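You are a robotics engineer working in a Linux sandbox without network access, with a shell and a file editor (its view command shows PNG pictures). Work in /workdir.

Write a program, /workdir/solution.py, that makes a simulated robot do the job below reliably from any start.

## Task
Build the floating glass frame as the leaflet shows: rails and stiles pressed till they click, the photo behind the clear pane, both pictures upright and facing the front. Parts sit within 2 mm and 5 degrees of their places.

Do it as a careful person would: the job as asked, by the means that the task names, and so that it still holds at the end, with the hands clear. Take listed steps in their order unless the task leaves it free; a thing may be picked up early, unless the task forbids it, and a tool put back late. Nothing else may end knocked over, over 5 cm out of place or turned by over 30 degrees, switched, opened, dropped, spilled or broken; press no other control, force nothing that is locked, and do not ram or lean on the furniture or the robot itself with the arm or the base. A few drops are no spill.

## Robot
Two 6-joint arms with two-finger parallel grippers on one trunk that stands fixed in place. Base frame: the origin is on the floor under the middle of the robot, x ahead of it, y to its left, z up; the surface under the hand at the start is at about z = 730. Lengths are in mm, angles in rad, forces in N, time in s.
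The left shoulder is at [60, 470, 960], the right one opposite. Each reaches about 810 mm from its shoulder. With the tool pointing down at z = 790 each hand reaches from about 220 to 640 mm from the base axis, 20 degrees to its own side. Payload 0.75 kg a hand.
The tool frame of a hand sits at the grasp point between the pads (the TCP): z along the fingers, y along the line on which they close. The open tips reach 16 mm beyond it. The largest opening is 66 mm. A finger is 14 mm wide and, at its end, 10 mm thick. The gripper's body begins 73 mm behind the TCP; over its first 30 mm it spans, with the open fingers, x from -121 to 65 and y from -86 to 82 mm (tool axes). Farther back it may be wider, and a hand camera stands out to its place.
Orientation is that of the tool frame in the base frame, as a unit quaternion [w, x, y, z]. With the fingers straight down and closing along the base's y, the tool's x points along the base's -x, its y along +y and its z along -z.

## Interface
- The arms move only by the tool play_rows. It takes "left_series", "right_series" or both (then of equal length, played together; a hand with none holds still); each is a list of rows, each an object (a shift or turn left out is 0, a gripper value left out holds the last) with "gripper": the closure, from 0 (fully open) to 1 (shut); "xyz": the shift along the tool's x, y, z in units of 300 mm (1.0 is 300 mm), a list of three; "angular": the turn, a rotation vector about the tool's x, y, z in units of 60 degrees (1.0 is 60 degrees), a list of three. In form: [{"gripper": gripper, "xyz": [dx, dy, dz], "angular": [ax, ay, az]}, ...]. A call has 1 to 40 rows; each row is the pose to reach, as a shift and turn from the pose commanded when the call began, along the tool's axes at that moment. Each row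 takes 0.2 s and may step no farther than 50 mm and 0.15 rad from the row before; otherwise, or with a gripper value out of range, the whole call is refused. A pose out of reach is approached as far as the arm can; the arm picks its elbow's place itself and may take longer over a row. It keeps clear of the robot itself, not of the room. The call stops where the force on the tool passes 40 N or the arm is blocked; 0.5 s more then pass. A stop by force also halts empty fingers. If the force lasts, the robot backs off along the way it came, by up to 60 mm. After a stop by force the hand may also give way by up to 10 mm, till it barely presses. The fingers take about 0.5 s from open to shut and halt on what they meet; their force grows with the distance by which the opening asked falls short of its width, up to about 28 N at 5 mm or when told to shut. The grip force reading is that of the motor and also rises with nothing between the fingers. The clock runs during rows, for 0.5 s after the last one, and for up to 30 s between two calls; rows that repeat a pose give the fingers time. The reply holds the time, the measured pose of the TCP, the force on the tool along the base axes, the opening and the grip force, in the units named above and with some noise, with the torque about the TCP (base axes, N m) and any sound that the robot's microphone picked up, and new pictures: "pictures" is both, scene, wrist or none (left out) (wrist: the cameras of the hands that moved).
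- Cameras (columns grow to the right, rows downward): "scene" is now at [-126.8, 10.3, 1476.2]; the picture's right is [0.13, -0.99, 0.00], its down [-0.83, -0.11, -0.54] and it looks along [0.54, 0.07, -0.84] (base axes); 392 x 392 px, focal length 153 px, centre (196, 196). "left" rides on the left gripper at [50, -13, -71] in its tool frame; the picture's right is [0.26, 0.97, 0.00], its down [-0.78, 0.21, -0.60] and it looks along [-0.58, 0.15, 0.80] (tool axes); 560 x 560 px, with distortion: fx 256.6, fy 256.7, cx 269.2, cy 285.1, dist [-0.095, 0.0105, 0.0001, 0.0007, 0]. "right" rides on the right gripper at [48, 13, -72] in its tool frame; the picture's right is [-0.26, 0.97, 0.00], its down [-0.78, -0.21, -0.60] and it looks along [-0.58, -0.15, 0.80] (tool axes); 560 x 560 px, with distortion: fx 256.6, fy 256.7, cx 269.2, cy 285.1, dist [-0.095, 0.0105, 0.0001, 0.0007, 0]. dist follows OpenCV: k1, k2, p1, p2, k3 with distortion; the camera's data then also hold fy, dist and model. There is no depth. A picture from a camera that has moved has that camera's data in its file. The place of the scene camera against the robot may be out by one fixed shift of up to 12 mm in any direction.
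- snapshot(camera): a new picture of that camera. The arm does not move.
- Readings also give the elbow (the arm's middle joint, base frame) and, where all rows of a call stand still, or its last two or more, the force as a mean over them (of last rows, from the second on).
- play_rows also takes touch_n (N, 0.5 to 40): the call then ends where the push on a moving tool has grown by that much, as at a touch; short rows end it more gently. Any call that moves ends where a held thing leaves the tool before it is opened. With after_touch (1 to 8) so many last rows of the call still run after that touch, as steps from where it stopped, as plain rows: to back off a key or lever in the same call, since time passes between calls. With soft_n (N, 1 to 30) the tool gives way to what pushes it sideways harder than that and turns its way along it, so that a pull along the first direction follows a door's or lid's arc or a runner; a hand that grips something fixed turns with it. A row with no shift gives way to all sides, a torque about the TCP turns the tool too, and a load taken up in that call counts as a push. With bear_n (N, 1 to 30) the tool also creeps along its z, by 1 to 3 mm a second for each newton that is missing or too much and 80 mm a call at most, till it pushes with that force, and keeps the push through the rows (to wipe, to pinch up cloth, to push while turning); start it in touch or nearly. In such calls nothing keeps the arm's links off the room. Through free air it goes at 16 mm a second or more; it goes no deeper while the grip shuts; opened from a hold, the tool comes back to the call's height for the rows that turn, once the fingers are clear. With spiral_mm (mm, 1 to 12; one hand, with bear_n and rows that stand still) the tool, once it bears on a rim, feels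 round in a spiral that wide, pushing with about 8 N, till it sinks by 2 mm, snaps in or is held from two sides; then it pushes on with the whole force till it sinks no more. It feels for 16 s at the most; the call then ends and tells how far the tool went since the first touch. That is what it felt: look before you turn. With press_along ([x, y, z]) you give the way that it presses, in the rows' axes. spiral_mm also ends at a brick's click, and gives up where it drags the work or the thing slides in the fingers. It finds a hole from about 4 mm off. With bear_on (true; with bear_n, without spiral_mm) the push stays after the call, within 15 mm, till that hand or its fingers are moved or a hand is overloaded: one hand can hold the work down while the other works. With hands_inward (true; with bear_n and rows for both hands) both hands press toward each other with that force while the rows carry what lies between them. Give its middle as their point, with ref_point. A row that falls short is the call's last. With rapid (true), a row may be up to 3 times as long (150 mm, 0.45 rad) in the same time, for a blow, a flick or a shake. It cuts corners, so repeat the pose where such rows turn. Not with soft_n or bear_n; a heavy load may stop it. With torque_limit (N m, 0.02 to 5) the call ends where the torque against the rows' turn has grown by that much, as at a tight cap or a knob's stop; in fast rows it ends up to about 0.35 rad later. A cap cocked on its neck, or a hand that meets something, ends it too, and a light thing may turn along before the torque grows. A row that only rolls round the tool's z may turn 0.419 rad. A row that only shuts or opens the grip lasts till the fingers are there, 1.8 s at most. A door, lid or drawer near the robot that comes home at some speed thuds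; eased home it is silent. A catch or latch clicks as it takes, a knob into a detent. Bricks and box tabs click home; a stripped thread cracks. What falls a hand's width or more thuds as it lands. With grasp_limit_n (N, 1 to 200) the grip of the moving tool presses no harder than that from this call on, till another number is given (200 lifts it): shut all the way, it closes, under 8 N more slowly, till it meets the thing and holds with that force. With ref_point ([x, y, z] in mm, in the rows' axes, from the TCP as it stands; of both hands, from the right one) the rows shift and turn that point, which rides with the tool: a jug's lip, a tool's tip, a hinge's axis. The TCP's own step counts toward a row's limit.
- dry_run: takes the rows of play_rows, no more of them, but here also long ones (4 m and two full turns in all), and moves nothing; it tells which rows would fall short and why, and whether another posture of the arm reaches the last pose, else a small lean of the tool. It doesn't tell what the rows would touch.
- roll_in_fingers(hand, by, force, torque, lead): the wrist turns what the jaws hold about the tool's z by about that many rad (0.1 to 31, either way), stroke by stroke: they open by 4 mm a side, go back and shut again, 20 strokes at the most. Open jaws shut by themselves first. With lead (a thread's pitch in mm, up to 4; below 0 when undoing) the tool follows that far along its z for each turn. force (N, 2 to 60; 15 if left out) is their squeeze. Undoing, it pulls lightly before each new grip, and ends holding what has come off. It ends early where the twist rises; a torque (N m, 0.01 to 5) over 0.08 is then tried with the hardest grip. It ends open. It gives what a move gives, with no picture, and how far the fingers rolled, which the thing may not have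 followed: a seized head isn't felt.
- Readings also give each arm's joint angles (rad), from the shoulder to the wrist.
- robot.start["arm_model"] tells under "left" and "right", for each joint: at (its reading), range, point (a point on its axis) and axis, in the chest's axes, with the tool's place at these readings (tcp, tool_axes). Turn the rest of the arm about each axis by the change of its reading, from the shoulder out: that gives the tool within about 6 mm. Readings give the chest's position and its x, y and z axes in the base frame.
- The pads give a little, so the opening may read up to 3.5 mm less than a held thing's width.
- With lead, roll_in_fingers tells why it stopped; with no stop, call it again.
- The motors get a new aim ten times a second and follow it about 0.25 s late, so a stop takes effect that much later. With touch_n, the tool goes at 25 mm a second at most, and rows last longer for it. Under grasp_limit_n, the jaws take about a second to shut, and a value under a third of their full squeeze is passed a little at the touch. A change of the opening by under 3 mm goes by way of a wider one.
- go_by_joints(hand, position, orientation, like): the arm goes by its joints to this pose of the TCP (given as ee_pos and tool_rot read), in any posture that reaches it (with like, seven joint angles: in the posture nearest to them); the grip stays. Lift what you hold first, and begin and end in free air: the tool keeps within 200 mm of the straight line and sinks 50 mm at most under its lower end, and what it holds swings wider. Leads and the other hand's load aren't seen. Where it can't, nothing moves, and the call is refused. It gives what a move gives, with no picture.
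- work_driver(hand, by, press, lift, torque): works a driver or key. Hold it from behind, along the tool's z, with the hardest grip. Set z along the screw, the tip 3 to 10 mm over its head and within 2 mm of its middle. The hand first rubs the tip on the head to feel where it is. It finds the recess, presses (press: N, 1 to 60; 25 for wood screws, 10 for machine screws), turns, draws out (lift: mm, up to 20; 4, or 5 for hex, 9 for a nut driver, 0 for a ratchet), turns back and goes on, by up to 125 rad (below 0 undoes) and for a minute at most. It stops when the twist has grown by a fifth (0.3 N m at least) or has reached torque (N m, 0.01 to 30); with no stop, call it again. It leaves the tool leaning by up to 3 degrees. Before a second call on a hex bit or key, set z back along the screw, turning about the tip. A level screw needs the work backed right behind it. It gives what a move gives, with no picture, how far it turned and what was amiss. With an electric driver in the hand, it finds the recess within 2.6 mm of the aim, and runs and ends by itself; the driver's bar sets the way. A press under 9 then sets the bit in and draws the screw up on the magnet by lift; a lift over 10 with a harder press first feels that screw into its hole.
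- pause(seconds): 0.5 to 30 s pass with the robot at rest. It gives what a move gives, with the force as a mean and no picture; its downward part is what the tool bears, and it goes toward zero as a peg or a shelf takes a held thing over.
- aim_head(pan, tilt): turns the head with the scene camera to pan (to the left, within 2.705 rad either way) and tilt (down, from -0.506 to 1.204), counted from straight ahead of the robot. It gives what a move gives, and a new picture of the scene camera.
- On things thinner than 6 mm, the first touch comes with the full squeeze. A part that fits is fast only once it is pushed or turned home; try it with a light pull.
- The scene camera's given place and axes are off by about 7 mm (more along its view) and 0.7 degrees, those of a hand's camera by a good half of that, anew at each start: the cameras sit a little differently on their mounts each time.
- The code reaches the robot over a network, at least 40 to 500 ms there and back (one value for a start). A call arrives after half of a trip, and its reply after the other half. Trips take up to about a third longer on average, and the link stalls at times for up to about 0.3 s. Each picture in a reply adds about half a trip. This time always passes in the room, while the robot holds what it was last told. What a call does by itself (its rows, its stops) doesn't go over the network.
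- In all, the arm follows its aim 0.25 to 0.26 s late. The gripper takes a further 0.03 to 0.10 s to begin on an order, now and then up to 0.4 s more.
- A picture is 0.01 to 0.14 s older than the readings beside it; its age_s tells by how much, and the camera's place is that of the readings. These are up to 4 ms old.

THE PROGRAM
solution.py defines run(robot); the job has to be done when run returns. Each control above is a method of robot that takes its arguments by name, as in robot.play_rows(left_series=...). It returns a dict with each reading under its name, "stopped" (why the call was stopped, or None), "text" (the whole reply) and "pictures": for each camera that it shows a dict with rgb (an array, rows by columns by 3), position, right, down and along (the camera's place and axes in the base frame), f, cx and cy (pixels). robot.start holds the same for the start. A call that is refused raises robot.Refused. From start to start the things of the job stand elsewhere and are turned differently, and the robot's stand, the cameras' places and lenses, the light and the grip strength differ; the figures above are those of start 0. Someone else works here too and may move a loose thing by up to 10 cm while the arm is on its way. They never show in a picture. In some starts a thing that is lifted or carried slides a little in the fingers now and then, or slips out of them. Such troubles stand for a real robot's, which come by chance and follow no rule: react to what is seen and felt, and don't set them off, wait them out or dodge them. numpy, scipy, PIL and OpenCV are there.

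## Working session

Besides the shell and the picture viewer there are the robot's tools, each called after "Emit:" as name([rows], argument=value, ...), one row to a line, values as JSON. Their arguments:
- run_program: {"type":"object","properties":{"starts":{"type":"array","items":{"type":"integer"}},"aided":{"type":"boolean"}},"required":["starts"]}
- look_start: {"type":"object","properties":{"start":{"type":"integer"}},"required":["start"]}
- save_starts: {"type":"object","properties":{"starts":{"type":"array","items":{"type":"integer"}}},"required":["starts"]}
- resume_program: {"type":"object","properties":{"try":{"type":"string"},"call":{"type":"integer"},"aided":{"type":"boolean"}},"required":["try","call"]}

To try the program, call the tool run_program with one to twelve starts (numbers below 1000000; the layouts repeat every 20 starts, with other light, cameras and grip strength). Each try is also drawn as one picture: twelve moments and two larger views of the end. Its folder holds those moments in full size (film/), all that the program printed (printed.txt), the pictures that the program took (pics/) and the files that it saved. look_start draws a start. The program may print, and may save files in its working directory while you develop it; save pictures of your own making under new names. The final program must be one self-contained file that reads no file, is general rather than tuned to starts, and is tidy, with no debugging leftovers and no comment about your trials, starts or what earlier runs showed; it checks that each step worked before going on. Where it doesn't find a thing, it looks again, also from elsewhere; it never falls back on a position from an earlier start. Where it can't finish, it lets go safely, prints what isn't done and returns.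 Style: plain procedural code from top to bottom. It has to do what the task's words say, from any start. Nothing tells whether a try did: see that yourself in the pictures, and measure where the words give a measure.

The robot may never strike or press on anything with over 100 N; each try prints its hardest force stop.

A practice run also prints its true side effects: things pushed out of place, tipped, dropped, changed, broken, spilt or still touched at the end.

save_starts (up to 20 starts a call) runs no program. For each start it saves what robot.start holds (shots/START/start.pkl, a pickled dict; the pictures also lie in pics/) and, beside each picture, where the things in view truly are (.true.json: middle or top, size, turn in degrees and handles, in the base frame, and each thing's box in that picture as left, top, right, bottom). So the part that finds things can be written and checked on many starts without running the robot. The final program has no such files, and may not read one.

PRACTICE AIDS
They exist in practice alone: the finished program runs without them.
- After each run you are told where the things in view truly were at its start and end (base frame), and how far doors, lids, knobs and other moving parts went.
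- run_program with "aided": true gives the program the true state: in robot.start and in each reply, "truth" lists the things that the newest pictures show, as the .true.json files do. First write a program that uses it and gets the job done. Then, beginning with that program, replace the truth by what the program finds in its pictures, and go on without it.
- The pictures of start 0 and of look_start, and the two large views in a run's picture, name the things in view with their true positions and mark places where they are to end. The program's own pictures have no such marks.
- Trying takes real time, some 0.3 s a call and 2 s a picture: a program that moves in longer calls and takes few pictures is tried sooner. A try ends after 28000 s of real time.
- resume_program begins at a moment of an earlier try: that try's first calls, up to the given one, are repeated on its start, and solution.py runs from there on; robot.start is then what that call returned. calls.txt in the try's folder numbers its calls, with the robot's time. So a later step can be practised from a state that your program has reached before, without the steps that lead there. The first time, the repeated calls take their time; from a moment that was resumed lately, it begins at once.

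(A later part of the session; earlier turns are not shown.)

```bash
cd /workdir && cat src/1geo.py src/2shapes.py && cat dev/dbg2.py dev/t9.py && cat lq ph
```

```text
"""Builds the floating glass frame with two arms.

Every part is found by fitting its shape to the edges in the hand cameras' pictures. The same fits teach the program
how far each arm truly is from its readings. One hand carries a part while the other hand's camera watches it.
Lengths are in mm; poses are 4 x 4 matrices in a frame that is tied to the plinth and lies near the base frame."""
import functools
import itertools

import cv2
import numpy as np
from scipy.spatial.transform import Rotation

# ---------------------------------------------------------------- poses

X, Y, Z = np.eye(3)
HANDS = ("left", "right")
OTHER = {"left": "right", "right": "left"}
RNG = np.random.default_rng(0)


def pose(p=(0, 0, 0), R=None):
    T = np.eye(4)
    T[:3, 3] = p
    if R is not None:
        T[:3, :3] = R
    return T


def shift(x=0.0, y=0.0, z=0.0):
    return pose((x, y, z))


def from_twist(d):
    return pose(d[:3], cv2.Rodrigues(np.array(d[3:], float))[0])


def twist(T):
    return np.r_[T[:3, 3], Rotation.from_matrix(T[:3, :3]).as_rotvec()]


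def turn(axis, degrees):
    return pose(R=cv2.Rodrigues(np.radians(degrees) * axis)[0])


def inv(T):
    return pose(-T[:3, :3].T @ T[:3, 3], T[:3, :3].T)


def apply(T, points):
    return np.asarray(points, float) @ T[:3, :3].T + T[:3, 3]


def unit(v):
    return v / np.maximum(np.linalg.norm(v, axis=-1, keepdims=True), 1e-9)


def apart(A, B):
    """Distance (mm) and angle (degrees) between two poses."""
    cosine = (np.sum(A[:3, :3] * B[:3, :3]) - 1) / 2
    return np.linalg.norm(A[:3, 3] - B[:3, 3]), np.degrees(np.arccos(np.clip(cosine, -1, 1)))


def aim(azimuth, tilt, roll=0.0):
    """Tool orientation: straight down, leaned by tilt toward azimuth, rolled about its own axis."""
    return turn(Z, azimuth) @ turn(Y, 180 - tilt) @ turn(Z, roll)


def levelled(T, like):
    """The second pose, slid and turned on the table to where the first one is."""
    D = T @ inv(like)
    return pose([*T[:2, 3], like[2, 3]]) @ turn(Z, np.degrees(np.arctan2(D[1, 0], D[0, 0]))) @ pose(R=like[:3, :3])


def spread(mm, degrees, T=np.eye(4)):
    """Covariance of the pose T, in its own axes, from deviations along and about the world's axes."""
    axes = np.kron(np.eye(2), T[:3, :3])
    return axes.T @ np.diag(np.r_[np.ones(3) * mm, np.radians(np.ones(3) * degrees)] ** 2 + 1e-10) @ axes


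# ---------------------------------------------------------------- shapes

UNKNOWN, BOARD, WALNUT, BLACK, PALE, WHITE, GLASS, STAND, HOLLOW, PRINT, HAND = range(11)
COLOURS = np.log([[135, 118, 100], [205, 175, 125], [125, 75, 55], [42, 42, 46], [215, 170, 105], [215, 212, 205],
                  [110, 165, 145], [150, 105, 70], [18, 14, 12], [130, 95, 60], [35, 35, 35]])
FAINT = np.zeros((len(COLOURS),) * 2, bool)    # pairs of materials whose common edge often does not show
FAINT[[BLACK, PALE, PALE, WHITE, GLASS], [HOLLOW, BOARD, UNKNOWN, UNKNOWN, UNKNOWN]] = True
CORNER_PAIRS = [(a, b) for a in range(8) for b in range(a) if bin(a ^ b).count("1") == 1]
FACES = np.array([(0, 1, 3), (4, 7, 5), (0, 5, 1), (2, 3, 7), (0, 2, 6), (1, 7, 3)])


def box(x0, x1, y0, y1, z0, z1):
    return np.array(list(itertools.product((x0, x1), (y0, y1), (z0, z1))), float)


def wedge(z0, rect0, z1, rect1):
    """Corners of a solid that runs from one rectangle (x0, x1, y0, y1) to another."""
    corners = box(*rect0, z0, z1)
    corners[1::2] = box(*rect1, z0, z1)[1::2]
    return corners


def cut(blocks, hole):
    """The boxes that remain when a box is taken out of some boxes."""
    rest = []
    for block in blocks:
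        lo, hi = block[0].copy(), block[7].copy()
        if (hole[0] >= hi).any() or (hole[7] <= lo).any():
            rest.append(block)
            continue
        for k in range(3):
            for end, limit, other in ((lo, hole[0, k], hi), (hi, hole[7, k], lo)):
                if lo[k] < limit < hi[k]:
                    far = other.copy()
                    far[k] = limit
                    rest.append(box(*np.sort([end, far], axis=0).T.ravel()))
                    end[k] = limit
    return rest


def planes_of(solids):
    """The six outward planes (normal, offset) of each solid."""
    solids = np.array(solids)
    a, b, c = (solids[:, FACES[:, k]] for k in range(3))
    normals = unit(np.cross(b - a, c - a))
    normals *= np.sign(np.sum(normals * (a - solids.mean(1, keepdims=True)), axis=2, keepdims=True))
    return np.concatenate([normals, np.sum(normals * a, axis=2, keepdims=True)], axis=2)


def shape(solids, holes=(), pins=(), pitch=3.0, bulk=None):
    """A rigid thing: solids as (corners, material), box holes in the first solid, round pins along z.

    bulk lists the solids to keep clear of, where they differ from what is seen."""
    main = [solids[0][0]]
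    for hole in holes:
        main = cut(main, hole)
    rods = [(box(x - .85 * r, x + .85 * r, y - .85 * r, y + .85 * r, z0, z1), PALE) for x, y, z0, z1, r in pins]
    blocks = [(corners, solids[0][1]) for corners in main] + list(solids[1:]) + rods
    outlined = [corners for corners, material in solids if material not in (HAND, STAND)] + list(holes)
    lines = [(c[a], c[b], 0.0) for c in outlined for a, b in CORNER_PAIRS]
    lines += [(np.array([x, y, z0]), np.array([x, y, z1]), side * r) for x, y, z0, z1, r in pins for side in (-1, 1)]
    samples = [np.zeros((0, 8))]
    for k, (a, b, radius) in enumerate(lines):
        length = np.linalg.norm(b - a)
        if length > 4:
            n = int(np.clip(length / pitch, 4, 40))
            samples.append(np.c_[np.linspace(a, b, n + 2)[1:-1], np.tile([*(b - a) / length, radius, k], (n, 1))])
    samples = np.vstack(samples)
    longest = np.ptp(solids[0][0] if bulk is None else bulk[0], axis=0).argmax()
    return {"planes": planes_of([c for c, _ in blocks]), "materials": np.array([m for _, m in blocks]),
            "hollow": solids[0][0][[0, 7]] if holes else None, "bulk": bulk or [c for c, _ in list(solids) + rods],
            "points": samples[:, :3], "tangents": samples[:, 3:6], "radii": samples[:, 6],
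            "lines": samples[:, 7].astype(int), "crosswise": np.abs(samples[:, 3 + longest]) < .5}


def hand_solids(opening, grow=0.0):
    """The gripper in its tool frame: fingers, slider, wrist, camera and the housing opposite the camera."""
    sections = [(16 + grow, (-1, 9, 0, 1.5)), (-35, (-21, 19, 4, 25)), (-47, (-27, 27, 6, 28)), (-75, (-28, 27, 8, 29))]
    sections = [(z, np.add(rect, [-grow, grow, -grow, grow])) for z, rect in sections]
    fingers = [(wedge(*b, *a) + [0, opening / 2, 0]) * [1, side, 1]
               for side in (-1, 1) for a, b in zip(sections, sections[1:])]
    return fingers + [box(-32, 28, -90, 90, -109, -69), box(-50, 45, -45, 45, -235, -105),
                      box(24, 70, -40, 40, -125, -60), box(-126, -45, -32, 32, -150, -77)]


def finger_shape(side):
    return shape([(wedge(-28, (-16.4, 17.5, 3.85, 20.6), 16, (-1.2, 8.8, -.15, 1.25)) * [1, side, 1], BLACK),
                  (wedge(-60, (-34, 31, 4, 32), -24, (-23, 20, 2, 25)) * [1, side, 1], HAND)], pitch=1.5)


# ---------------------------------------------------------------- the kit

BOARD_TOP, PLINTH_HEIGHT, POCKET_DEPTH, SLOT_DEPTH = 739, 20, 7, 14
RAIL_HEIGHT, STILE_LENGTH, GROOVE_DEPTH, TENON_LENGTH, DOWEL_LENGTH, PANE_HEIGHT = 24, 137, 5, 12, 10, 146
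STANDS = {"photo pane": (19.7, 240), "clear pane": (94.7, 300), "backdrop": (115, -255)}    # on the parts board
RIMS = [(box(-1.5, 1.5, -52.5, 52.5, PANE_HEIGHT - .1, PANE_HEIGHT), GLASS),
        (box(-1.5, 1.5, -52.5, 52.5, 0, .1), GLASS),
        (box(-1.5, 1.5, -52.5, -52.4, 0, PANE_HEIGHT), GLASS), (box(-1.5, 1.5, 52.4, 52.5, 0, PANE_HEIGHT), GLASS)]
PANE = [box(-1.5, 1.5, -52.5, 52.5, 0, PANE_HEIGHT)]
STILE = shape([(box(-14, 14, -9, 9, 0, STILE_LENGTH), BLACK), (box(-7.8, 7.8, -3.8, 3.8, -TENON_LENGTH, 0), PALE)],
              [box(-3.5, 3.5, 4, 9, 0, STILE_LENGTH), box(-3.5, 3.5, -9, -4, 0, STILE_LENGTH)],
              [(0, 0, STILE_LENGTH, STILE_LENGTH + DOWEL_LENGTH, 3)])
SHAPES = {
    "board": shape([(box(-175, 175, -400, 400, -9, 0), BOARD)] +
                   [(box(x - 14, x + 14, y - 38, y + 38, 0, 22), STAND) for x, y in STANDS.values()], pitch=12),
    "plinth": shape([(box(-55, 55, -110, 110, -PLINTH_HEIGHT, 0), WALNUT)],
                    [box(-40.5, -11.5, -66.5, 66.5, -POCKET_DEPTH, 0), box(33.2, 39.2, -91, 91, -SLOT_DEPTH, 0)]),
    "bottom rail": shape([(box(-14, 14, -66, 66, 0, RAIL_HEIGHT), BLACK)],
                         [box(-3.5, 3.5, -52.8, 52.8, RAIL_HEIGHT - GROOVE_DEPTH, RAIL_HEIGHT),
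                          box(-8.4, 8.4, 52.8, 61.4, 11, RAIL_HEIGHT), box(-8.4, 8.4, -61.4, -52.8, 11, RAIL_HEIGHT)]),
    "first stile": STILE,
    "second stile": STILE,
    "photo pane": shape(RIMS + [(box(-1.7, -1.3, -32, 32, 25, 121), WHITE),
                                (box(-1.75, -1.7, -29.5, 29.5, 27.5, 118.5), PRINT)], bulk=PANE),
    "clear pane": shape(RIMS, bulk=PANE),
    "top rail": shape([(box(-14, 14, -66, 66, 0, 16), BLACK)]),
    "backdrop": shape([(box(-2.5, 2.5, -90, 90, 0, 215), WHITE), (box(-2.55, -2.5, -73, 73, 22, 201), PRINT)], pitch=5),
}
POCKET = shift(-26, 0, -POCKET_DEPTH)
PLACES = {    # on the plinth
    "bottom rail": POCKET,
    "first stile": POCKET @ shift(0, 57, RAIL_HEIGHT),
    "second stile": POCKET @ shift(0, -57, RAIL_HEIGHT),
    "photo pane": POCKET @ shift(1.75, 0, RAIL_HEIGHT - GROOVE_DEPTH),
    "clear pane": POCKET @ shift(-1.75, 0, RAIL_HEIGHT - GROOVE_DEPTH),
    "top rail": POCKET @ shift(0, 0, RAIL_HEIGHT + STILE_LENGTH),
    "backdrop": shift(36.2, 0, -SLOT_DEPTH),
}
STILES, RAILS = ("first stile", "second stile"), ("bottom rail", "top rail")
PANES = ("photo pane", "clear pane")
END_FOR_END = shift(z=STILE_LENGTH) @ turn(Y, 180)
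STILE_LIES = [shift(z=z) @ turn(Z, yaw) @ turn(Y, -90) @ turn(Z, roll) @ shift(z=-STILE_LENGTH / 2)
              for z, roll in ((14, 0), (9, 90)) for yaw in (90, -90)]    # on a narrow or a wide face, along y


# ======== DEBUG HARNESS (not part of the solution)
import sys, pickle, time, io, os, traceback
np.set_printoptions(precision=2, suppress=True, linewidth=220)
DBG = {'n': 0, 'rgb': {}, 't0': time.time(), 't': 0, 'off': False}
def tw(T):
    d = twist(T); return np.r_[d[:3], np.degrees(d[3:])].round(2)
def sd(n):
    d = np.sqrt(np.diag(n['cov'])); return np.r_[d[:3], np.degrees(d[3:])].round(2)
LOGF = None
def P(*a):
    global LOGF
    if LOGF is None: LOGF = sys.stdout if DBG['off'] else open('log.txt', 'w')
    print('[%d %.0fs]' % (DBG['n'], DBG['t']), *a, file=LOGF, flush=True)
_make_view = make_view
def make_view(picture, camera_node):
    v = _make_view(picture, camera_node); v['call'] = DBG['n']
    DBG['rgb'][id(v['image'])] = (v['image'], cv2.imencode('.png', picture['rgb'])[1])
    for k in list(DBG['rgb'])[:-8]:
        if not any(a.get('view', {}).get('image') is DBG['rgb'][k][0] for a in ARM.values()): del DBG['rgb'][k]
    return v
class _Pk(pickle.Pickler):
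    def persistent_id(self, o):
        if isinstance(o, dict) and 'tangents' in o:
            for k, s in SHAPES.items():
                if s is o: return ('s', k)
        if isinstance(o, np.ndarray) and id(o) in DBG['rgb']: return ('i', DBG['rgb'][id(o)][1].tobytes())
class _Up(pickle.Unpickler):
    def persistent_load(self, p):
        if p[0] == 's': return SHAPES[p[1]]
        b = np.frombuffer(p[1], np.uint8); im = cv2.GaussianBlur(cv2.imdecode(b, 1).astype(np.float32), (0, 0), .5) + 12
        DBG['rgb'][id(im)] = (im, b); return im
def dump(tag, **extra):
    if DBG['off']: return
    with open('%s_%03d.pkl' % (tag, DBG['n']), 'wb') as f:
        _Pk(f).dump({'ARM': ARM, 'THING': THING, 'n': DBG['n'], 'JOB': {k: v for k, v in ROBOT.items() if k != 'robot'}, **extra})
def load(path):
    DBG['rgb'].clear()
    d = _Up(open(path, 'rb')).load()
    ARM.clear(); ARM.update(d['ARM']); THING.clear(); THING.update(d['THING']); ROBOT.update(d['JOB']); DBG['n'] = d['n']
    return d
_call = call
def call(control, **a):
    if DBG['t'] > DBG.get('cap', 1e9): raise Cap()
    r = _call(control, **a); DBG['n'] += 1; DBG['t'] = r.get('t', DBG['t']); DBG['key'] = keyof(r)
    if control == 'snapshot' and 'heard' in r['text']: P('SNAPSHOT', r['text'])
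    if control != 'snapshot':
        hs = [h for h in HANDS if h + '_series' in a] or [a.get('hand', 'left')]; h = hs[0]
        extra = [l for l in r['text'].split('\n') if not l.startswith(('left_', 'right_', 'chest', 'head', 't:')) and 'joints allow' not in l]
        P('   ', h[0], len(a.get(h + '_series', [])), [k for k in a if 'series' not in k] or '', 'at', tool(h)[:3, 3], 'F', r[h + '_contact_force'], 'op', r[h + '_opening'], r['stopped'] or '', extra or '', {k: r[k] for k in r if 'sound' in k} or '')
    return r
_play = play
def play(hand, postures, *a, **k):
    r = _play(hand, postures, *a, **k); G = frames(ARM[hand]['geometry'], postures[-1])[-1]
    P('        miss', tool(hand)[:3, 3] - G[:3, 3], np.degrees(twist(tool(hand) @ inv(G))[3:]), 'dq', np.degrees(ARM[hand]['q'] - postures[-1]), 'side', ARM[hand]['side'].astype(int))
    return r
_interpret = interpret
def interpret(views, wanted=(), **k):
    hands = [h for h in HANDS if any(v is ARM[h]['view'] for v in views)]
    dump('look', hands=hands, wanted=wanted, k=k)
    T0 = {h: tool(h) for h in HANDS}; W0 = {n: t['T'] for n, t in THING.items()}; t = time.process_time()
    c = _interpret(views, wanted, **k)
    P('LOOK', hands, wanted, '%.1fs' % (time.process_time() - t), ' '.join('%s %d/%d' % (n[:6], *v[:2]) + ('(%d/%d)' % (*v[3:],) if n in wanted else '') for n, v in c.items() if v[1]))
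    for h in hands: P('      innov', h[0], tw(inv(T0[h]) @ tool(h)), 'sd', sd(ARM[h]['tool']))
    for n, th in THING.items():
        m = apart(W0[n], th['T'])
        if n in wanted or m[0] > 1 or m[1] > 1: P('      ', n, 'moved', tw(inv(W0[n]) @ th['T']), 'at', tw(inv(where(THING['plinth'])) @ where(th)), 'sd', sd(th))
    dump('seen', hands=hands)
    return c
def checkpoint(label):
    if DBG['off']: return
    dump('state'); open('states.txt','a').write('%d %s %s\n' % (DBG['n'], DBG.get('key'), label)); P('CHECKPOINT', label)
def keyof(r):
    return '%.1f' % r['t'] if 'left_ee_pos' in r else '/'.join('%.0f' % x for x in list(r['pictures'].values())[0]['position'])
def resume(robot):
    if robot.start.get('t', 1) < .5: return None
    best = None
    for l in open('/workdir/resume.txt').read().splitlines():
        r, n = l.split()[:2]; n = int(n)
        f = [f for f in ('/workdir/runs/%s/%s_%03d.pkl' % (r, k, n) for k in ('state', 'seen')) if os.path.exists(f)][0]
        load(f); s = robot.start
        if 'left_ee_pos' in s: d = sum(np.linalg.norm(frames(nominal(h), ARM[h]['read'])[-1][:3, 3] - s[h + '_ee_pos']) for h in HANDS)
        else: d = sum(np.linalg.norm((frames(nominal(h), ARM[h]['read'])[-1] @ ARM[h]['camera']['T'])[:3, 3] - p['position']) for h, p in s['pictures'].items())
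        if best is None or d < best[0]: best = d, f
    load(best[1]); ROBOT['robot'] = robot; P('RESUMED', best); print('RESUMED', best)
    return best[1]
def rel(name):
    T = inv(where(THING['plinth']) @ PLACES[name]) @ where(THING[name])
    return tw(T @ turn(Z, 180) if T[0, 0] < 0 else T)
_plan = plan
def plan(name):
    t = time.process_time(); r = _plan(name)
    P('PLAN', name, r[0], 'cost %.1f' % r[1][0], 'pad', (r[1][1] @ PAD)[:3, 3], 'dir', r[1][1][:3, 2], 'camx', r[1][1][:3, 0], 'stop', None if r[2] is None else tw(inv(where(THING['plinth'])) @ r[2]), '%.1fs' % (time.process_time() - t))
    return r
_law = look_at_work
def look_at_work(name, *a, **k):
    _law(name, *a, **k); o = foot_offsets(name) if 'goal' in THING[name] else np.zeros((4, 3))
    T = inv(THING[name]['goal']) @ inv(where(THING['plinth'])) @ where(THING[name]); R = THING[name]['goal'][:3, :3]
    P('REL', name, 'low', o[0].round(1), 'z', o[1:, 2].round(1), 'rot', (R @ tw(T)[3:]).round(1), 'plinth', where(THING['plinth'])[:2, 3].round(1))
class Cap(BaseException): pass
def guarded(f):
    def run(robot):
        try: f(robot)
        except (Exception, Cap): P(traceback.format_exc()); print(traceback.format_exc()[-300:])
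        P('END real %.0f s, cpu %.0f s' % (time.time() - DBG['t0'], time.process_time()))
    return run
def traced(f):
    def g(hand, name, *a):
        P('BEGIN', f.__name__, name, *a[:1]); r = f(hand, name, *a); P('RESULT', f.__name__, name, r); return r
    return g
enter, push_home, let_go, carry_over, probe = map(traced, (enter, push_home, let_go, carry_over, probe))
def FO(name):
    o = foot_offsets(name); return 'low', o[0].round(1), 'high', o[3].round(1)
_hover, _press, _glide, _to = hover, press, glide, top_offset
def hover(hand, name, *a):
    n = DBG['n']; r = _hover(hand, name, *a); P('HOVER', name, DBG['n'] - n, 'moves', *FO(name)); return r
def press(hand, name, *a):
    _press(hand, name, *a); P('FOOT', *FO(name))
def glide(hand, goal, pace=12., touching=False):
    _glide(hand, goal, pace, touching)
    for name in held(hand):
        if touching and 'goal' in THING[name]: P('FOOT', *FO(name))
def top_offset(name):
    r = _to(name); P('TOP', round(r, 1)); return r
_fit_in = fit_in
def fit_in(hand, name):
    checkpoint('held '+name); return _fit_in(hand, name)
_install = install
def install(name):
    DBG['cap'] = DBG['t'] + DBG.get('allow', 420)
    if THING[name]['parent'] is not THING['plinth']: _install(name)
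    P('DONE', name, rel(name), 'clicks', ROBOT['clicks']); checkpoint('in ' + name); DBG['cap'] = 1e9
_print = print
def print(*a, **k):
    _print(*a, **k)
    if 'file' not in k and not DBG['off']: P('PRINT', *a)
_gb = get_bearings
def get_bearings(robot):
    if resume(robot) is None:
        _gb(robot); checkpoint('found')
run = guarded(run)
#!/bin/bash
# lq RUN from to : very compact view
W=2000 ./lr $1 $2 $3 | sed -E 's/(\[[0-9]+\] [lr] [0-9]+ F [-0-9.]+ [-0-9.]+ [-0-9.]+ )+ HOVER/ HOVER/; s/ seat \[[^]]*\]//; s/ p [-0-9.]+ [-0-9.]+//; s/out of reach, approached as far as the arm can//' | grep -v "HOVER 0" | cut -c1-${W:-170}
#!/bin/bash
# ph RUN PART : call range of a part
grep -E "(BEGIN carry_over|DONE) $2" runs/$1/log.txt | sed -E 's/^\[([0-9]+) .*(BEGIN|DONE).*/\1\2/' | tr '\n' ' '; echo
```

```bash
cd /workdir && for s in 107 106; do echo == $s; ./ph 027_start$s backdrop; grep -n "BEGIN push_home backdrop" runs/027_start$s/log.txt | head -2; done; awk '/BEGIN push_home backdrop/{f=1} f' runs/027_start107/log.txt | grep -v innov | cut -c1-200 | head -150
```

```text
== 107
323BEGIN 400DONE 
884:[359 790s] BEGIN push_home backdrop 4
== 106
354BEGIN 498DONE 
878:[370 885s] BEGIN push_home backdrop 4
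[359 790s] BEGIN push_home backdrop 4
[360 794s]     r 9  at [499.38  20.28 951.33] F [-5.0, -5.1, 5.3] op 4.9   
[360 794s] FOOT low [1.2 0.2 0.8] high [1.1 0.2 1.4]
[362 794s] LOOK ['left', 'right'] ['backdrop'] 0.7s plinth 179/195 board 57/64 photo  18/31 clear  0/52 backdr 263/307(110/110) bottom 8/8 first  164/167 second 4/4 top ra 99/103
[362 794s]        backdrop moved [-0.41  0.21 -0.17  0.12  0.09  0.1 ] at [ 36.25   0.3  -12.93   0.29   0.15  -0.07] sd [0.28 0.49 0.31 0.16 0.07 0.1 ]
[362 794s] REL backdrop low [-0.1  0.3  0.6] z [0.6 1.5 1.5] rot [ 0.3  0.2 -0.1] plinth [463.2  54.6]
[362 794s] RESULT push_home backdrop True
[363 796s]     r 3  at [500.24  20.21 951.66] F [7.4, 1.5, 6.7] op 4.9   
[365 796s] LOOK ['left', 'right'] ['backdrop'] 0.7s plinth 176/194 board 56/63 photo  20/32 clear  0/50 backdr 258/302(109/111) bottom 8/8 first  150/154 top ra 100/105
[365 796s]        backdrop moved [-1.66 -0.85 -0.65 -0.27  0.45 -0.07] at [ 36.16   0.23 -12.92   0.31   0.5   -0.16] sd [0.27 0.45 0.22 0.16 0.07 0.09]
[365 796s] REL backdrop low [-0.3  0.2  0.6] z [0.6 1.5 1.6] rot [ 0.3  0.5 -0.2] plinth [463.1  54.9]
[365 796s] TOP 1.8
[366 799s]     r 4  at [499.16  20.9  952.29] F [8.0, 3.0, 1.9] op 4.9   
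[366 799s]         miss [ 0.37 -0.05  0.74] [ 0.22  0.06 -0.18] dq [-0.05 -0.1   0.16  0.24 -0.18 -0.02] side [0 0 0 0 0 0]
[366 799s] FOOT low [-0.   0.8  1. ] high [0.6 0.8 1.7]
[367 800s]     r 3  at [498.96  21.01 952.47] F [-0.1, -0.9, -2.4] op 4.9   
[369 800s] LOOK ['left', 'right'] ['backdrop'] 0.8s plinth 178/194 board 58/63 photo  12/30 clear  2/51 backdr 263/305(110/110) bottom 8/8 first  158/161 second 3/3 top ra 97/102
[369 800s]        backdrop moved [-0.48  0.    0.16  0.01  0.14 -0.09] at [ 35.98   0.5  -12.41   0.09   0.12  -0.2 ] sd [0.28 0.47 0.29 0.15 0.07 0.1 ]
[369 800s] REL backdrop low [-0.5  0.5  1.4] z [1.4 1.7 1.7] rot [ 0.1  0.1 -0.2] plinth [463.   54.7]
[369 800s] TOP 0.2
[369 800s] BEGIN let_go backdrop
[370 803s]     r 3  at [498.64  21.06 952.63] F [0.1, 0.1, -2.4] op 4.9   
[371 804s]     r 1  at [498.34  21.47 953.63] F [-0.4, 0.1, -0.1] op 9.1   
[372 806s]     l 0 ['seconds'] at [478.   244.29 919.85] F [0.3, -0.8, -0.3] op 66.2   
[373 807s]     r 1  at [498.44  22.06 954.73] F [-1.2, -0.1, -1.0] op 23.2   
[374 810s]     r 7  at [497.49  -1.45 977.99] F [5.9, 3.7, 0.3] op 23.2   
[374 810s]         miss [-0.47  2.46 -0.21] [ 0.36 -0.06 -0.07] dq [ 0.19  0.11  0.02  0.35 -0.44 -0.13] side [0 0 0 0 0 0]
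[376 810s] LOOK ['left', 'right'] ['backdrop'] 0.9s plinth 159/241 board 55/62 photo  0/18 clear  0/24 backdr 185/345(121/164) bottom 9/46 first  152/191 second 20/23 top ra 100/106
[376 810s]        backdrop moved [-0.36  0.07 -0.27 -0.38 -0.73  0.02] at [ 35.84   0.07 -14.27  -0.38  -0.73   0.02] sd [0.18 0.27 0.16 0.08 0.08 0.1 ]
[376 810s] RESULT let_go backdrop None
[376 810s] TOP -3.1
[377 812s]     r 1  at [497.37  -1.58 977.8 ] F [5.7, 4.6, 0.6] op 23.2   
[378 814s]     r 4  at [496.2   -5.26 974.21] F [4.4, 2.4, -0.1] op 23.2   
[378 814s]         miss [ 0.5  -1.97 -0.18] [-0.19  0.    0.08] dq [-0.17 -0.09  0.11 -0.11  0.22 -0.13] side [0 0 0 0 0 0]
[379 814s] LOOK ['right'] ['backdrop'] 1.2s plinth 49/74 board 44/44 photo  0/36 clear  4/56 backdr 65/95(51/51) bottom 8/25 first  30/46 second 14/14 top ra 57/57
[379 814s]        backdrop moved [-0.06 -0.39  0.03  0.4  -1.83 -0.11] at [ 35.78  -0.32 -14.23   0.02  -2.56  -0.08] sd [0.29 0.43 0.4  0.13 0.1  0.15]
[380 817s]     r 4  at [488.64   2.19 965.45] F [8.3, 6.1, 1.4] op 23.2   
[380 817s]         miss [ 0.38  0.1  -1.59] [ 0.06  0.19 -0.24] dq [-0.01  0.11  0.13  0.16 -0.23  0.06] side [0 0 0 0 0 0]
[381 818s]     r 6  at [487.65  20.36 953.93] F [-1.7, -2.3, -0.5] op 23.2   
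[381 818s]         miss [-1.63 -0.1   3.83] [-0.06 -0.    0.05] dq [ 0.1  -0.48  0.12 -0.27  0.25  0.38] side [0 0 0 0 0 0]
[382 818s] LOOK ['right'] ['backdrop'] 3.9s plinth 59/71 board 41/43 photo  0/18 clear  10/64 backdr 36/86(32/37) bottom 13/45 first  27/47 second 32/32 top ra 46/46
[382 818s]        board moved [-1.74  0.49  0.01 -0.    0.01 -0.15] at [-46.09   1.56 -19.54  -0.01   0.02  -0.18] sd [0.74 1.12 0.15 0.03 0.04 0.21]
[382 818s]        backdrop moved [0. 0. 0. 0. 0. 0.] at [ 35.78  -0.32 -14.23   0.02  -2.56  -0.08] sd [0.29 0.43 0.4  0.13 0.1  0.15]
[383 824s]     r 3  at [490.16  20.48 948.19] F [3.6, 2.5, 1.5] op 23.2   
[383 824s]         miss [ 0.76  0.51 -1.91] [-0.   -0.27  0.04] dq [ 0.03  0.22 -0.03  0.03 -0.3  -0.33] side [0 0 0 0 0 0]
[384 825s]     r 3  at [489.16  20.52 948.1 ] F [2.8, 1.9, -0.1] op 23.2   
[384 825s]         miss [-0.24  0.55 -1.99] [0.01 0.09 0.03] dq [ 0.04  0.18  0.04  0.14 -0.12 -0.13] side [0 0 0 0 0 0]
[385 827s]     r 3  at [488.56  19.98 949.49] F [-0.3, 0.2, -1.2] op 23.2   
[385 827s]         miss [-0.84  0.01 -0.6 ] [-0.44  0.24  0.29] dq [ 0.05  0.24 -0.54 -0.51  0.7   0.46] side [0 0 0 0 0 0]
[386 828s]     r 1  at [488.76  19.88 949.7 ] F [5.5, 4.8, 0.1] op 4.7   
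[387 829s]     r 3  at [488.76  19.78 949.78] F [4.9, 4.3, -0.1] op 4.7   
[389 829s] LOOK ['left', 'right'] ['backdrop'] 1.2s plinth 171/195 board 59/64 photo  0/21 clear  15/53 backdr 273/317(122/122) bottom 9/9 first  154/176 top ra 90/96
[389 829s]        plinth moved [-0.69  0.75 -0.06 -0.02  0.    0.21] at [0. 0. 0. 0. 0. 0.] sd [0.47 0.47 0.13 0.03 0.03 0.13]
[389 829s]        backdrop moved [-1.03 -0.11  0.34 -0.17  0.06  0.06] at [ 36.55  -1.54 -12.63  -0.14  -2.89  -0.04] sd [0.3  0.53 0.35 0.14 0.08 0.11]
[389 829s] REL backdrop low [ 0.4 -1.5  1. ] z [1.3 1.5 1.7] rot [-0.1 -2.9 -0. ] plinth [462.9  54.9]
[389 829s] TOP -10.5
[390 833s]     r 8  at [498.12  20.02 953.49] F [-6.7, -6.3, -2.3] op 4.7   
[390 833s]         miss [-0.5  -0.49  3.3 ] [ 0.01 -0.39 -0.16] dq [ 0.07 -0.66  0.61 -0.2  -0.37 -0.  ] side [0 0 0 0 0 0]
[390 833s] FOOT low [ 0.7 -0.4  3.8] high [ 1.2 -0.4  3.9]
[391 834s]     r 3  at [498.39  20.11 954.88] F [-4.9, -3.8, -1.8] op 4.7   
[393 834s] LOOK ['left', 'right'] ['backdrop'] 0.9s plinth 177/194 board 58/64 photo  8/30 clear  0/50 backdr 260/305(109/110) bottom 10/10 first  148/154 top ra 102/107
[393 834s]        backdrop moved [-1.38  0.78 -0.07  0.28  0.37  0.03] at [36.35  0.06 -8.71  0.23 -0.08 -0.08] sd [0.29 0.48 0.34 0.15 0.07 0.1 ]
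[393 834s] REL backdrop low [0.  0.1 4.9] z [4.9 5.7 5.7] rot [ 0.2 -0.1 -0.1] plinth [462.8  54.8]
[393 834s] TOP -0.1
[393 834s] BEGIN let_go backdrop
[394 837s]     r 3  at [498.53  19.99 955.17] F [-3.3, -2.9, -1.5] op 4.7   
[395 838s]     r 1  at [498.53  20.29 955.87] F [-3.3, -2.1, -0.6] op 9.1   
[396 840s]     l 0 ['seconds'] at [477.93 244.42 919.94] F [-0.7, 0.2, -0.1] op 66.2   
[397 842s]     r 1  at [498.26  20.91 956.88] F [1.7, 1.3, -0.3] op 23.1   
[398 844s]     r 7  at [497.87  -4.08 983.4 ] F [5.9, 5.4, 0.9] op 23.1   
[398 844s]         miss [-0.04  0.79  2.85] [ 0.76 -0.56  0.19] dq [-0.04 -0.38  0.52  0.79 -0.58 -1.03] side [0 0 0 0 0 0]
[400 844s] LOOK ['left', 'right'] ['backdrop'] 0.9s plinth 181/267 board 53/61 photo  34/54 clear  2/43 backdr 177/332(117/159) bottom 9/48 first  154/196 second 16/16 top ra 102/107
[400 844s]        photo pane moved [ 1.8  -0.05 -0.18  0.06 -0.37  0.01] at [-22.3   -0.21  12.01  -0.12   0.1    0.04] sd [0.31 0.35 0.36 0.18 0.39 0.25]
[400 844s]        backdrop moved [-0.53  0.04 -0.34 -0.3   0.14 -0.  ] at [ 35.67   0.04 -14.34  -0.3    0.14  -0.  ] sd [0.19 0.29 0.18 0.09 0.08 0.11]
[400 844s] RESULT let_go backdrop None
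[400 844s] TOP -0.0
[400 844s] DONE backdrop [-0.53  0.04 -0.34 -0.3   0.14 -0.  ] clicks 4
[400 844s] CHECKPOINT in backdrop
[400 844s] PRINT The backdrop is in its place.
[401 849s]     l 14  at [ 314.32  439.19 1095.95] F [2.8, -0.7, 1.7] op 66.2   
[401 849s]         miss [-0.09 -0.76 -1.95] [-0.43 -0.69  0.17] dq [ 0.05 -0.53  0.87 -0.29 -1.09 -0.15] side [0 0 0 0 0 0]
[402 854s]     r 23  at [ 301.31 -426.73 1095.59] F [4.4, 1.6, 2.2] op 23.1   
[402 854s]         miss [-1.1  -0.13 -1.86] [ 0.37  0.06 -0.09] dq [-0.32 -0.24  0.54  0.41 -0.28 -0.18] side [0 0 0 0 0 0]
[402 854s] END real 1629 s, cpu 227 s
```

```bash
cd /workdir && cat src/3vis.py && cat dev/r1.py dev/off.py dev/show.py
```

```text
# ---------------------------------------------------------------- fitting shapes to the edges in pictures


def node(T, cov=None, parent=None, form=None):
    """A pose on a parent node, with its covariance and the shape that it carries."""
    return {"T": T, "cov": cov, "parent": parent, "shape": form}


def chain(n):
    return [] if n is None else chain(n["parent"]) + [n]


def where(n):
    return n["T"] if n["parent"] is None else where(n["parent"]) @ n["T"]


def camera_pose(picture):
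    axes = np.c_[picture["right"], picture["down"], picture["along"]]
    return pose(picture["position"], Rotation.from_matrix(axes).as_matrix())


def make_view(picture, camera_node):
    return {"image": cv2.GaussianBlur(picture["rgb"].astype(np.float32), (0, 0), .5) + 12, "node": camera_node,
            "f": np.array([picture["f"], picture.get("fy", picture["f"])]),
            "centre": np.array([picture["cx"], picture["cy"]]) - .5, "dist": np.array(picture.get("dist", np.zeros(5)))}


def project(view, points):
    """Pixels of points given in the camera's frame; far off the picture for what it cannot see."""
    xy = points[:, :2] / np.maximum(points[:, 2:], 1e-3)
    r2 = np.sum(xy * xy, axis=1, keepdims=True)
    k1, k2, p1, p2 = view["dist"][:4]
    bent = xy * (1 + k1 * r2 + k2 * r2 * r2) + 2 * xy * (xy @ [p2, p1])[:, None] + r2 * [p2, p1]
    return np.where(r2 < 4.5, bent * view["f"] + view["centre"], -1e4)


def in_picture(view, pixels):
    return (pixels > 5).all(1) & (pixels < view["image"].shape[0] - 6).all(1)


def cast(things, origin, rays):
    """What rays from a point meet first: distance, material, surface normal and index of the thing."""
    count = len(rays)
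    depth, material = np.full(count, np.inf), np.full(count, UNKNOWN)
    normal, owner = np.zeros((count, 3)), np.full(count, -1)
    for index, thing in enumerate(things):
        T, form = where(thing), thing["shape"]
        start, ways = apply(inv(T), origin), rays @ T[:3, :3]
        planes = form["planes"].transpose(1, 0, 2)
        slope = planes[..., :3] @ ways.T
        slope[slope == 0] = 1e-9
        reach = (planes[..., 3] - planes[..., :3] @ start)[..., None] / slope
        entries = np.where(slope < 0, reach, -np.inf)
        enter, leave = entries.max(0), np.where(slope > 0, reach, np.inf).min(0)
        enter[(enter > leave) | (enter < 1)] = np.inf
        distance = enter.min(0)
        nearer = np.flatnonzero(distance < depth)
        block = enter[:, nearer].argmin(0)
        depth[nearer], owner[nearer] = distance[nearer], index
        material[nearer] = form["materials"][block]
        normal[nearer] = planes[entries[:, block, nearer].argmax(0), block, :3] @ T[:3, :3].T
        if form["hollow"] is not None:
            spot = start + ways[nearer] * distance[nearer, None]
            inside = ((spot > form["hollow"][0] + .02) & (spot < form["hollow"][1] - .02)).all(1)
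            material[nearer[inside]] = HOLLOW
    return depth, material, normal, owner


def in_sight(view, things, points):
    """Which of the points lie in the picture with none of the things before them."""
    camera = where(view["node"])
    rays = points - camera[:3, 3]
    depth = cast(things, camera[:3, 3], unit(rays))[0]
    return in_picture(view, project(view, apply(inv(camera), points))) & (depth > np.linalg.norm(rays, axis=1) - 2)


def visible_edges(view, things):
    """Points on the things' edges that the view should show, with the step in colour to expect at each."""
    camera = where(view["node"])
    parts = []
    for index, thing in enumerate(things):
        T, form = where(thing), thing["shape"]
        points, tangents = apply(T, form["points"]), form["tangents"] @ T[:3, :3].T
        sideways = unit(np.cross(points - camera[:3, 3], tangents))
        probe = np.full(len(points), .8 if form["materials"][0] == GLASS else .05)
        parts.append((points + form["radii"][:, None] * sideways, tangents, sideways, np.abs(form["radii"]), probe,
                      np.full(len(points), index), form["lines"] + 1000 * index, form["crosswise"]))
    parts = [np.concatenate(p) for p in zip(*parts)]
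    shown = in_picture(view, project(view, apply(inv(camera), parts[0])))
    points, tangents, sideways, radius, probe, owner, line, crosswise = (p[shown] for p in parts)
    pixels = project(view, apply(inv(camera), points))
    along = project(view, apply(inv(camera), points + .1 * tangents)) - pixels
    rays = points - camera[:3, 3]
    distance = np.linalg.norm(rays, axis=1)
    aside = sideways * (probe * distance / view["f"][0] + .25 * radius)[:, None]
    (da, ma, na, oa), (db, mb, nb, ob) = (cast(things, camera[:3, 3], unit(rays + s * aside)) for s in (1, -1))
    slack = 1 + 3 * radius + 2 * probe
    keep = (np.minimum(da, db) > distance - slack) & (ma != HAND) & (mb != HAND)
    keep &= np.linalg.norm(along, axis=1) * distance / view["f"][0] > .02
    keep &= ((oa == owner) & (da < distance + 2 * slack)) | ((ob == owner) & (db < distance + 2 * slack))
    keep &= ((ma != mb) | (np.sum(na * nb, axis=1) < .8)) & ((ma != HOLLOW) | (mb != HOLLOW))
    step = COLOURS[ma] - COLOURS[mb]
    step -= .7 * step.mean(1, keepdims=True)
    green = (ma == GLASS).astype(float) - (mb == GLASS)
    step = np.where(green[:, None] != 0, green[:, None] * [-1.6, 1.1, .5], unit(step))
    signed = ma != mb
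    step[~signed] = 3 ** -.5
    edges = {"points": points, "pixels": pixels, "across": unit(along[:, ::-1] * [-1, 1]), "owner": owner,
             "line": line, "crosswise": crosswise, "step": step, "signed": signed,
             "plain": signed & ~FAINT[ma, mb] & ~FAINT[mb, ma]}
    return {key: value[keep] for key, value in edges.items()}


def edge_candidates(view, edges, reach):
    """For each edge point the best colour steps across it within reach: their offsets (px) and strengths."""
    offsets = np.arange(-reach - 2, reach + 2.1, .5)
    across = edges["across"]
    profile = 0
    for slide in (-1.5, 0, 1.5):
        at = edges["pixels"] + slide * across[:, ::-1] * [-1, 1]
        grid = (at[:, None] + offsets[None, :, None] * across[:, None]).astype(np.float32)
        profile = profile + cv2.remap(view["image"], grid, None, cv2.INTER_CUBIC, borderMode=cv2.BORDER_REPLICATE) / 3
    rise = profile[:, 4:] - profile[:, :-4]
    level = (profile[:, 4:] + profile[:, :-4]) / 2
    contrast = np.einsum("nsc,nc->ns", rise / level, edges["step"])
    slope = np.einsum("nsc,nc->ns", rise, edges["step"] / level.mean(1))
    flip = np.where(edges["signed"][:, None], 1, np.sign(contrast))
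    contrast, slope = contrast * flip, slope * flip
    left, mid, right = slope[:, :-2], slope[:, 1:-1], slope[:, 2:]
    peak = np.where((mid > left) & (mid >= right), np.maximum(contrast[:, 1:-1], 0), 0)
    best = np.argsort(-peak, axis=1)[:, :2 + int(reach // 3)]
    left, mid, right, peak = (np.take_along_axis(a, best, 1) for a in (left, mid, right, peak))
    place = offsets[3:-3][best] + .25 * (left - right) / np.minimum(left - 2 * mid + right, -1e-9)
    return np.where(peak > 0, place, 0), peak ** 2 / (peak ** 2 + .12 ** 2) * np.where(edges["signed"], 1, .6)[:, None]


def edge_jacobian(view, edges, things, free):
    """How far each edge point moves across its edge (px) when the free nodes move."""
    camera = where(view["node"])
    local = apply(inv(camera), edges["points"])
    gradient = np.stack([np.sum((project(view, local + .01 * axis) - edges["pixels"]) * edges["across"], axis=1) / .01
                         for axis in (X, Y, Z)], axis=1) @ camera[:3, :3].T
    J = np.zeros((len(local), 6 * len(free)))
    for k, n in enumerate(free):
        carries = np.array([any(n is c for c in chain(t)) for t in things], float)[edges["owner"]]
        carries -= any(n is c for c in chain(view["node"]))
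        T = where(n)
        g = gradient @ T[:3, :3] * carries[:, None]
        J[:, 6 * k:6 * k + 6] = np.c_[g, np.cross(apply(inv(T), edges["points"]), g)]
    return J


def edge_trust(lines):
    """The weight of each edge point: points on one line share much of their error."""
    _, line, members = np.unique(lines, return_inverse=True, return_counts=True)
    return 1 / (.3 ** 2 + members[line] * .2 ** 2)


def agreement(residuals, place, strength, width):
    """Per point and candidate: how well it bears out the given offsets of the edge points."""
    return strength * np.exp(-.5 * ((residuals[..., None] - place) / width) ** 2)


def coarse_search(J, place, strength, mean, cov):
    """The change of the poses that most edge points agree on, by sampling ever closer to the best samples."""
    pick = RNG.permutation(len(J))[:300]
    J, place, strength = J[pick], place[pick], strength[pick]
    root = np.linalg.cholesky(cov)
    _, effect, ways = np.linalg.svd(J @ root, full_matrices=False)
    ways = root @ ways[:int(np.clip(np.sum(effect > 8), 1, 14))].T
    grid = np.arange(-70, 70.1, .5)
    centre, scatter = np.zeros(ways.shape[1]), np.eye(ways.shape[1])
    for width in (4, 3, 2.5, 2, 1.6, 1.3, 1.1, 1):
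        table = np.log1p(4 * agreement(grid[:, None], place, strength, width).max(2)).T.astype(np.float32)
        trials = centre + RNG.standard_normal((1500, len(centre))) @ np.linalg.cholesky(scatter).T
        trials[0], trials[1] = centre, 0
        cells = np.clip(np.rint((trials @ (J @ ways).T + J @ mean + 70) * 2), 0, len(grid) - 1).astype(int)
        cost = 1.5 * np.sum(trials ** 2, axis=1) - table[np.arange(len(J)), cells].sum(1) * 260 / max(len(J), 100)
        best = trials[np.argsort(cost)[:40]]
        centre = best[:10].mean(0)
        scatter = .8 * np.cov(best.T) + .1 * scatter
    return mean + ways @ best[0]


def joint_covariance(nodes):
    cov = np.zeros((6 * len(nodes),) * 2)
    for k, n in enumerate(nodes):
        cov[6 * k:6 * k + 6, 6 * k:6 * k + 6] = n["cov"]
    return cov


def fit(views, things, free):
    """Move the free nodes so that the things' edges lie on the pictures' edges; update their covariances.

    Returns for each thing how many of its edge points were found, how many should show and how many might, and the
    first two counts again for the edges that run across its length."""
    start, prior = [n["T"] for n in free], joint_covariance(free)
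    precision, reach = np.linalg.inv(prior), None
    while reach != 3:
        found = [(v, e) for v in views for e in [visible_edges(v, things)] if len(e["owner"])]
        if not found:
            return np.zeros((len(things), 5))
        J = np.vstack([edge_jacobian(v, e, things, free) for v, e in found])
        if reach is None:
            reach = int(np.clip(2.5 * np.sqrt(np.percentile(np.sum(J @ prior * J, axis=1), 90)), 5, 60))
        else:
            reach = 14 if reach > 20 else 5 if reach > 5 else 3
        place, strength = (np.vstack(a) for a in zip(*[edge_candidates(v, e, reach) for v, e in found]))
        trust = np.concatenate([edge_trust(e["line"]) for _, e in found])
        back = np.concatenate([twist(inv(n["T"]) @ T) for n, T in zip(free, start)])
        change = coarse_search(J, place, strength, back, prior) if reach > 5 else np.zeros(len(back))
        for width in (2.5, 2, 1.5, 1.2, 1, 1, .8, .8) if reach > 3 else (.8, .7, .6, .6, .6):
            votes = agreement(J @ change, place, strength, width)
            total = votes.sum(1) + 1e-9
            weight = total / (total + .25) * trust
            information = precision + J.T @ (J * weight[:, None])
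            change = np.linalg.solve(information, precision @ back + J.T @ (weight * (votes * place).sum(1) / total))
        for k, n in enumerate(free):
            n["T"] = n["T"] @ from_twist(change[6 * k:6 * k + 6])
    cov = np.linalg.inv(information)
    for k, n in enumerate(free):
        n["cov"] = cov[6 * k:6 * k + 6, 6 * k:6 * k + 6]
    owner, signed, plain, crosswise = (np.concatenate([e[key] for _, e in found])
                                       for key in ("owner", "signed", "plain", "crosswise"))
    hit = signed & (agreement(J @ change, place, strength, .8).max(1) > .2)
    kinds = (hit, hit | plain, signed, hit & crosswise, (hit | plain) & crosswise)
    return np.stack([np.bincount(owner[kind], minlength=len(things)) for kind in kinds], axis=1)


def save(nodes):
    return [(n, n["T"], n["cov"]) for n in nodes]


def restore(saved):
    for n, T, cov in saved:
        n["T"], n["cov"] = T, cov


def best_fit(views, things, free, good, doubts, firm=()):
    """Fit again, trusting the free nodes ever less, until the counts are good; keep the best fit.

    Firm nodes are fitted too, but always trusted alike."""
    before, tries = save([*free, *firm]), []
    for doubt in doubts:
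        restore(before)
        for n in free:
            n["cov"] = n["cov"] * doubt ** 2
        counts = fit(views, things, [*free, *firm])
        tries.append((good(counts), counts[:, 0].sum() * doubt ** -.03, counts, save([*free, *firm])))
        if tries[-1][0]:
            break
    _, _, counts, after = max(tries, key=lambda t: t[:2])
    restore(after)
    return counts
exec(open('dev/off.py').read()); exec(open('dev/dbg2.py').read()); DBG['off']=True
import glob,re
def redo(r,n,times=1):
    d=load(r+'/look_%03d.pkl'%n)
    for name in RAILS+STILES:
        t=THING[name]
        if t['parent'] is THING['plinth']: lodge(t,t['parent'],t['home'],*PLAY[name])
    for _ in range(times): c=_interpret([ARM[h]['view'] for h in d['hands']],d['wanted'])
    return d,c
for r in sorted(glob.glob('runs/'+sys.argv[1])):
    L=open(r+'/log.txt').read()
    b=int(re.findall(r'\[(\d+) \d+s\] RESULT enter top rail',L)[-1])
    d,c=redo(r,b,3); tops=[apply(THING[s]['T'],[0,0,147]) for s in STILES]
    R=inv(where(THING['plinth']))@where(THING['top rail']); holes=sorted(apply(R,[[0,57,0],[0,-57,0]]),key=lambda p:-p[1])
    print(r[-7:],holder('top rail'),'dowels',tops[0][:2]-[-26,57],tops[1][:2]-[-26,-57],'holes',holes[0]-[-26,57,154],holes[1]-[-26,-57,154])
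    s=''
    for n,name in re.findall(r'\[(\d+) \d+s\] DONE (\w+ \w+|backdrop)',L):
        d,c=redo(r,int(n)); s+=' %s %d/%d%s'%(name[:3],*c[name][:2],'' if shows(c[name]) else ' NO')
        if name in PANES: s+=str(rel(name)[:3].round(1))
    print('   ',s,flush=True)
# offline helpers: exec(open('dev/off.py').read())
import sys,pickle,time,json
sys.path.append('/workdir'); import build
exec(build.src)
np.set_printoptions(precision=2,suppress=True,linewidth=220)
def tw(T):
    d=twist(T); return np.r_[d[:3],np.degrees(d[3:])].round(2)
def sd(n):
    d=np.sqrt(np.diag(n['cov'])); return np.r_[d[:3],np.degrees(d[3:])].round(2)
def montage(ims,path,w=3):
    ims=list(ims); w=min(w,len(ims))
    ims=[cv2.resize(i,ims[0].shape[1::-1]) for i in ims]
    while len(ims)%w: ims.append(np.zeros_like(ims[0]))
    cv2.imwrite(path,np.vstack([np.hstack(ims[i:i+w]) for i in range(0,len(ims),w)]))
def overlay(view, things, scale=1.5, gamma=0.75, text=''):
    im=np.clip(view['image']-12,0,255)[...,::-1]
    im=(255*(im/255)**gamma).astype(np.uint8)
    im=cv2.resize(im,None,fx=scale,fy=scale,interpolation=cv2.INTER_CUBIC)
    e=visible_edges(view,things)
    if len(e['owner']):
        pl,st=edge_candidates(view,e,3)
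        ok=agreement(np.zeros(len(pl)),pl,st,.8).max(1)>.2
        for p,o,s in zip(e['pixels'],ok,e['signed']):
            q=((p+.5)*scale-.5)*16
            cv2.circle(im,(int(q[0]),int(q[1])),12,((0,255,0) if s else (255,255,0)) if o else ((0,0,255) if s else (255,0,255)),-1,cv2.LINE_AA,4)
    if view['image'].shape[0]>=560:
        R=where(view['node'])[:3,:3]; k=int(np.round(np.degrees(np.arctan2(R[2,0],-R[2,1]))/90))%4
        im=np.ascontiguousarray(np.rot90(im,k))
    cv2.putText(im,text,(5,18),0,0.55,(0,255,255),1)
    return im
# show.py RUN n n n : overlays of the fitted state after the looks at these calls
exec(open('dev/off.py').read()); exec(open('dev/dbg2.py').read()); DBG['off']=True
import glob
run='runs/'+sys.argv[1]; ims=[]
ns=[a for a in sys.argv[2:] if a[0]!='-']
for f in ([f'{run}/seen_{int(a):03d}.pkl' for a in ns] or sorted(glob.glob(run+'/seen_*.pkl'))):
    d=load(f)
    for h in d['hands']: ims.append(overlay(ARM[h]['view'],list(THING.values())+robot_nodes(),1.5 if '-b' in sys.argv else 1,text='%d %s'%(d['n'],h)))
montage(ims,'pics/a.png',2 if '-b' in sys.argv else 3 if len(ims)<10 else 4)
```

```bash
cd /workdir && python dev/show.py 027_start107 369 376 400 && ls runs/027_start107 | head -20 && ls runs/027_start107/film | head -20
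```

```text
calls.txt
film
film.png
log.txt
look_003.pkl
look_005.pkl
look_008.pkl
look_011.pkl
look_015.pkl
look_020.pkl
look_023.pkl
look_029.pkl
look_033.pkl
look_038.pkl
look_042.pkl
look_045.pkl
look_048.pkl
look_051.pkl
look_057.pkl
look_061.pkl
00_0s.png
01_45s.png
02_86s.png
03_126s.png
04_165s.png
05_206s.png
06_264s.png
07_339s.png
08_424s.png
09_563s.png
10_717s.png
11_855s.png
```

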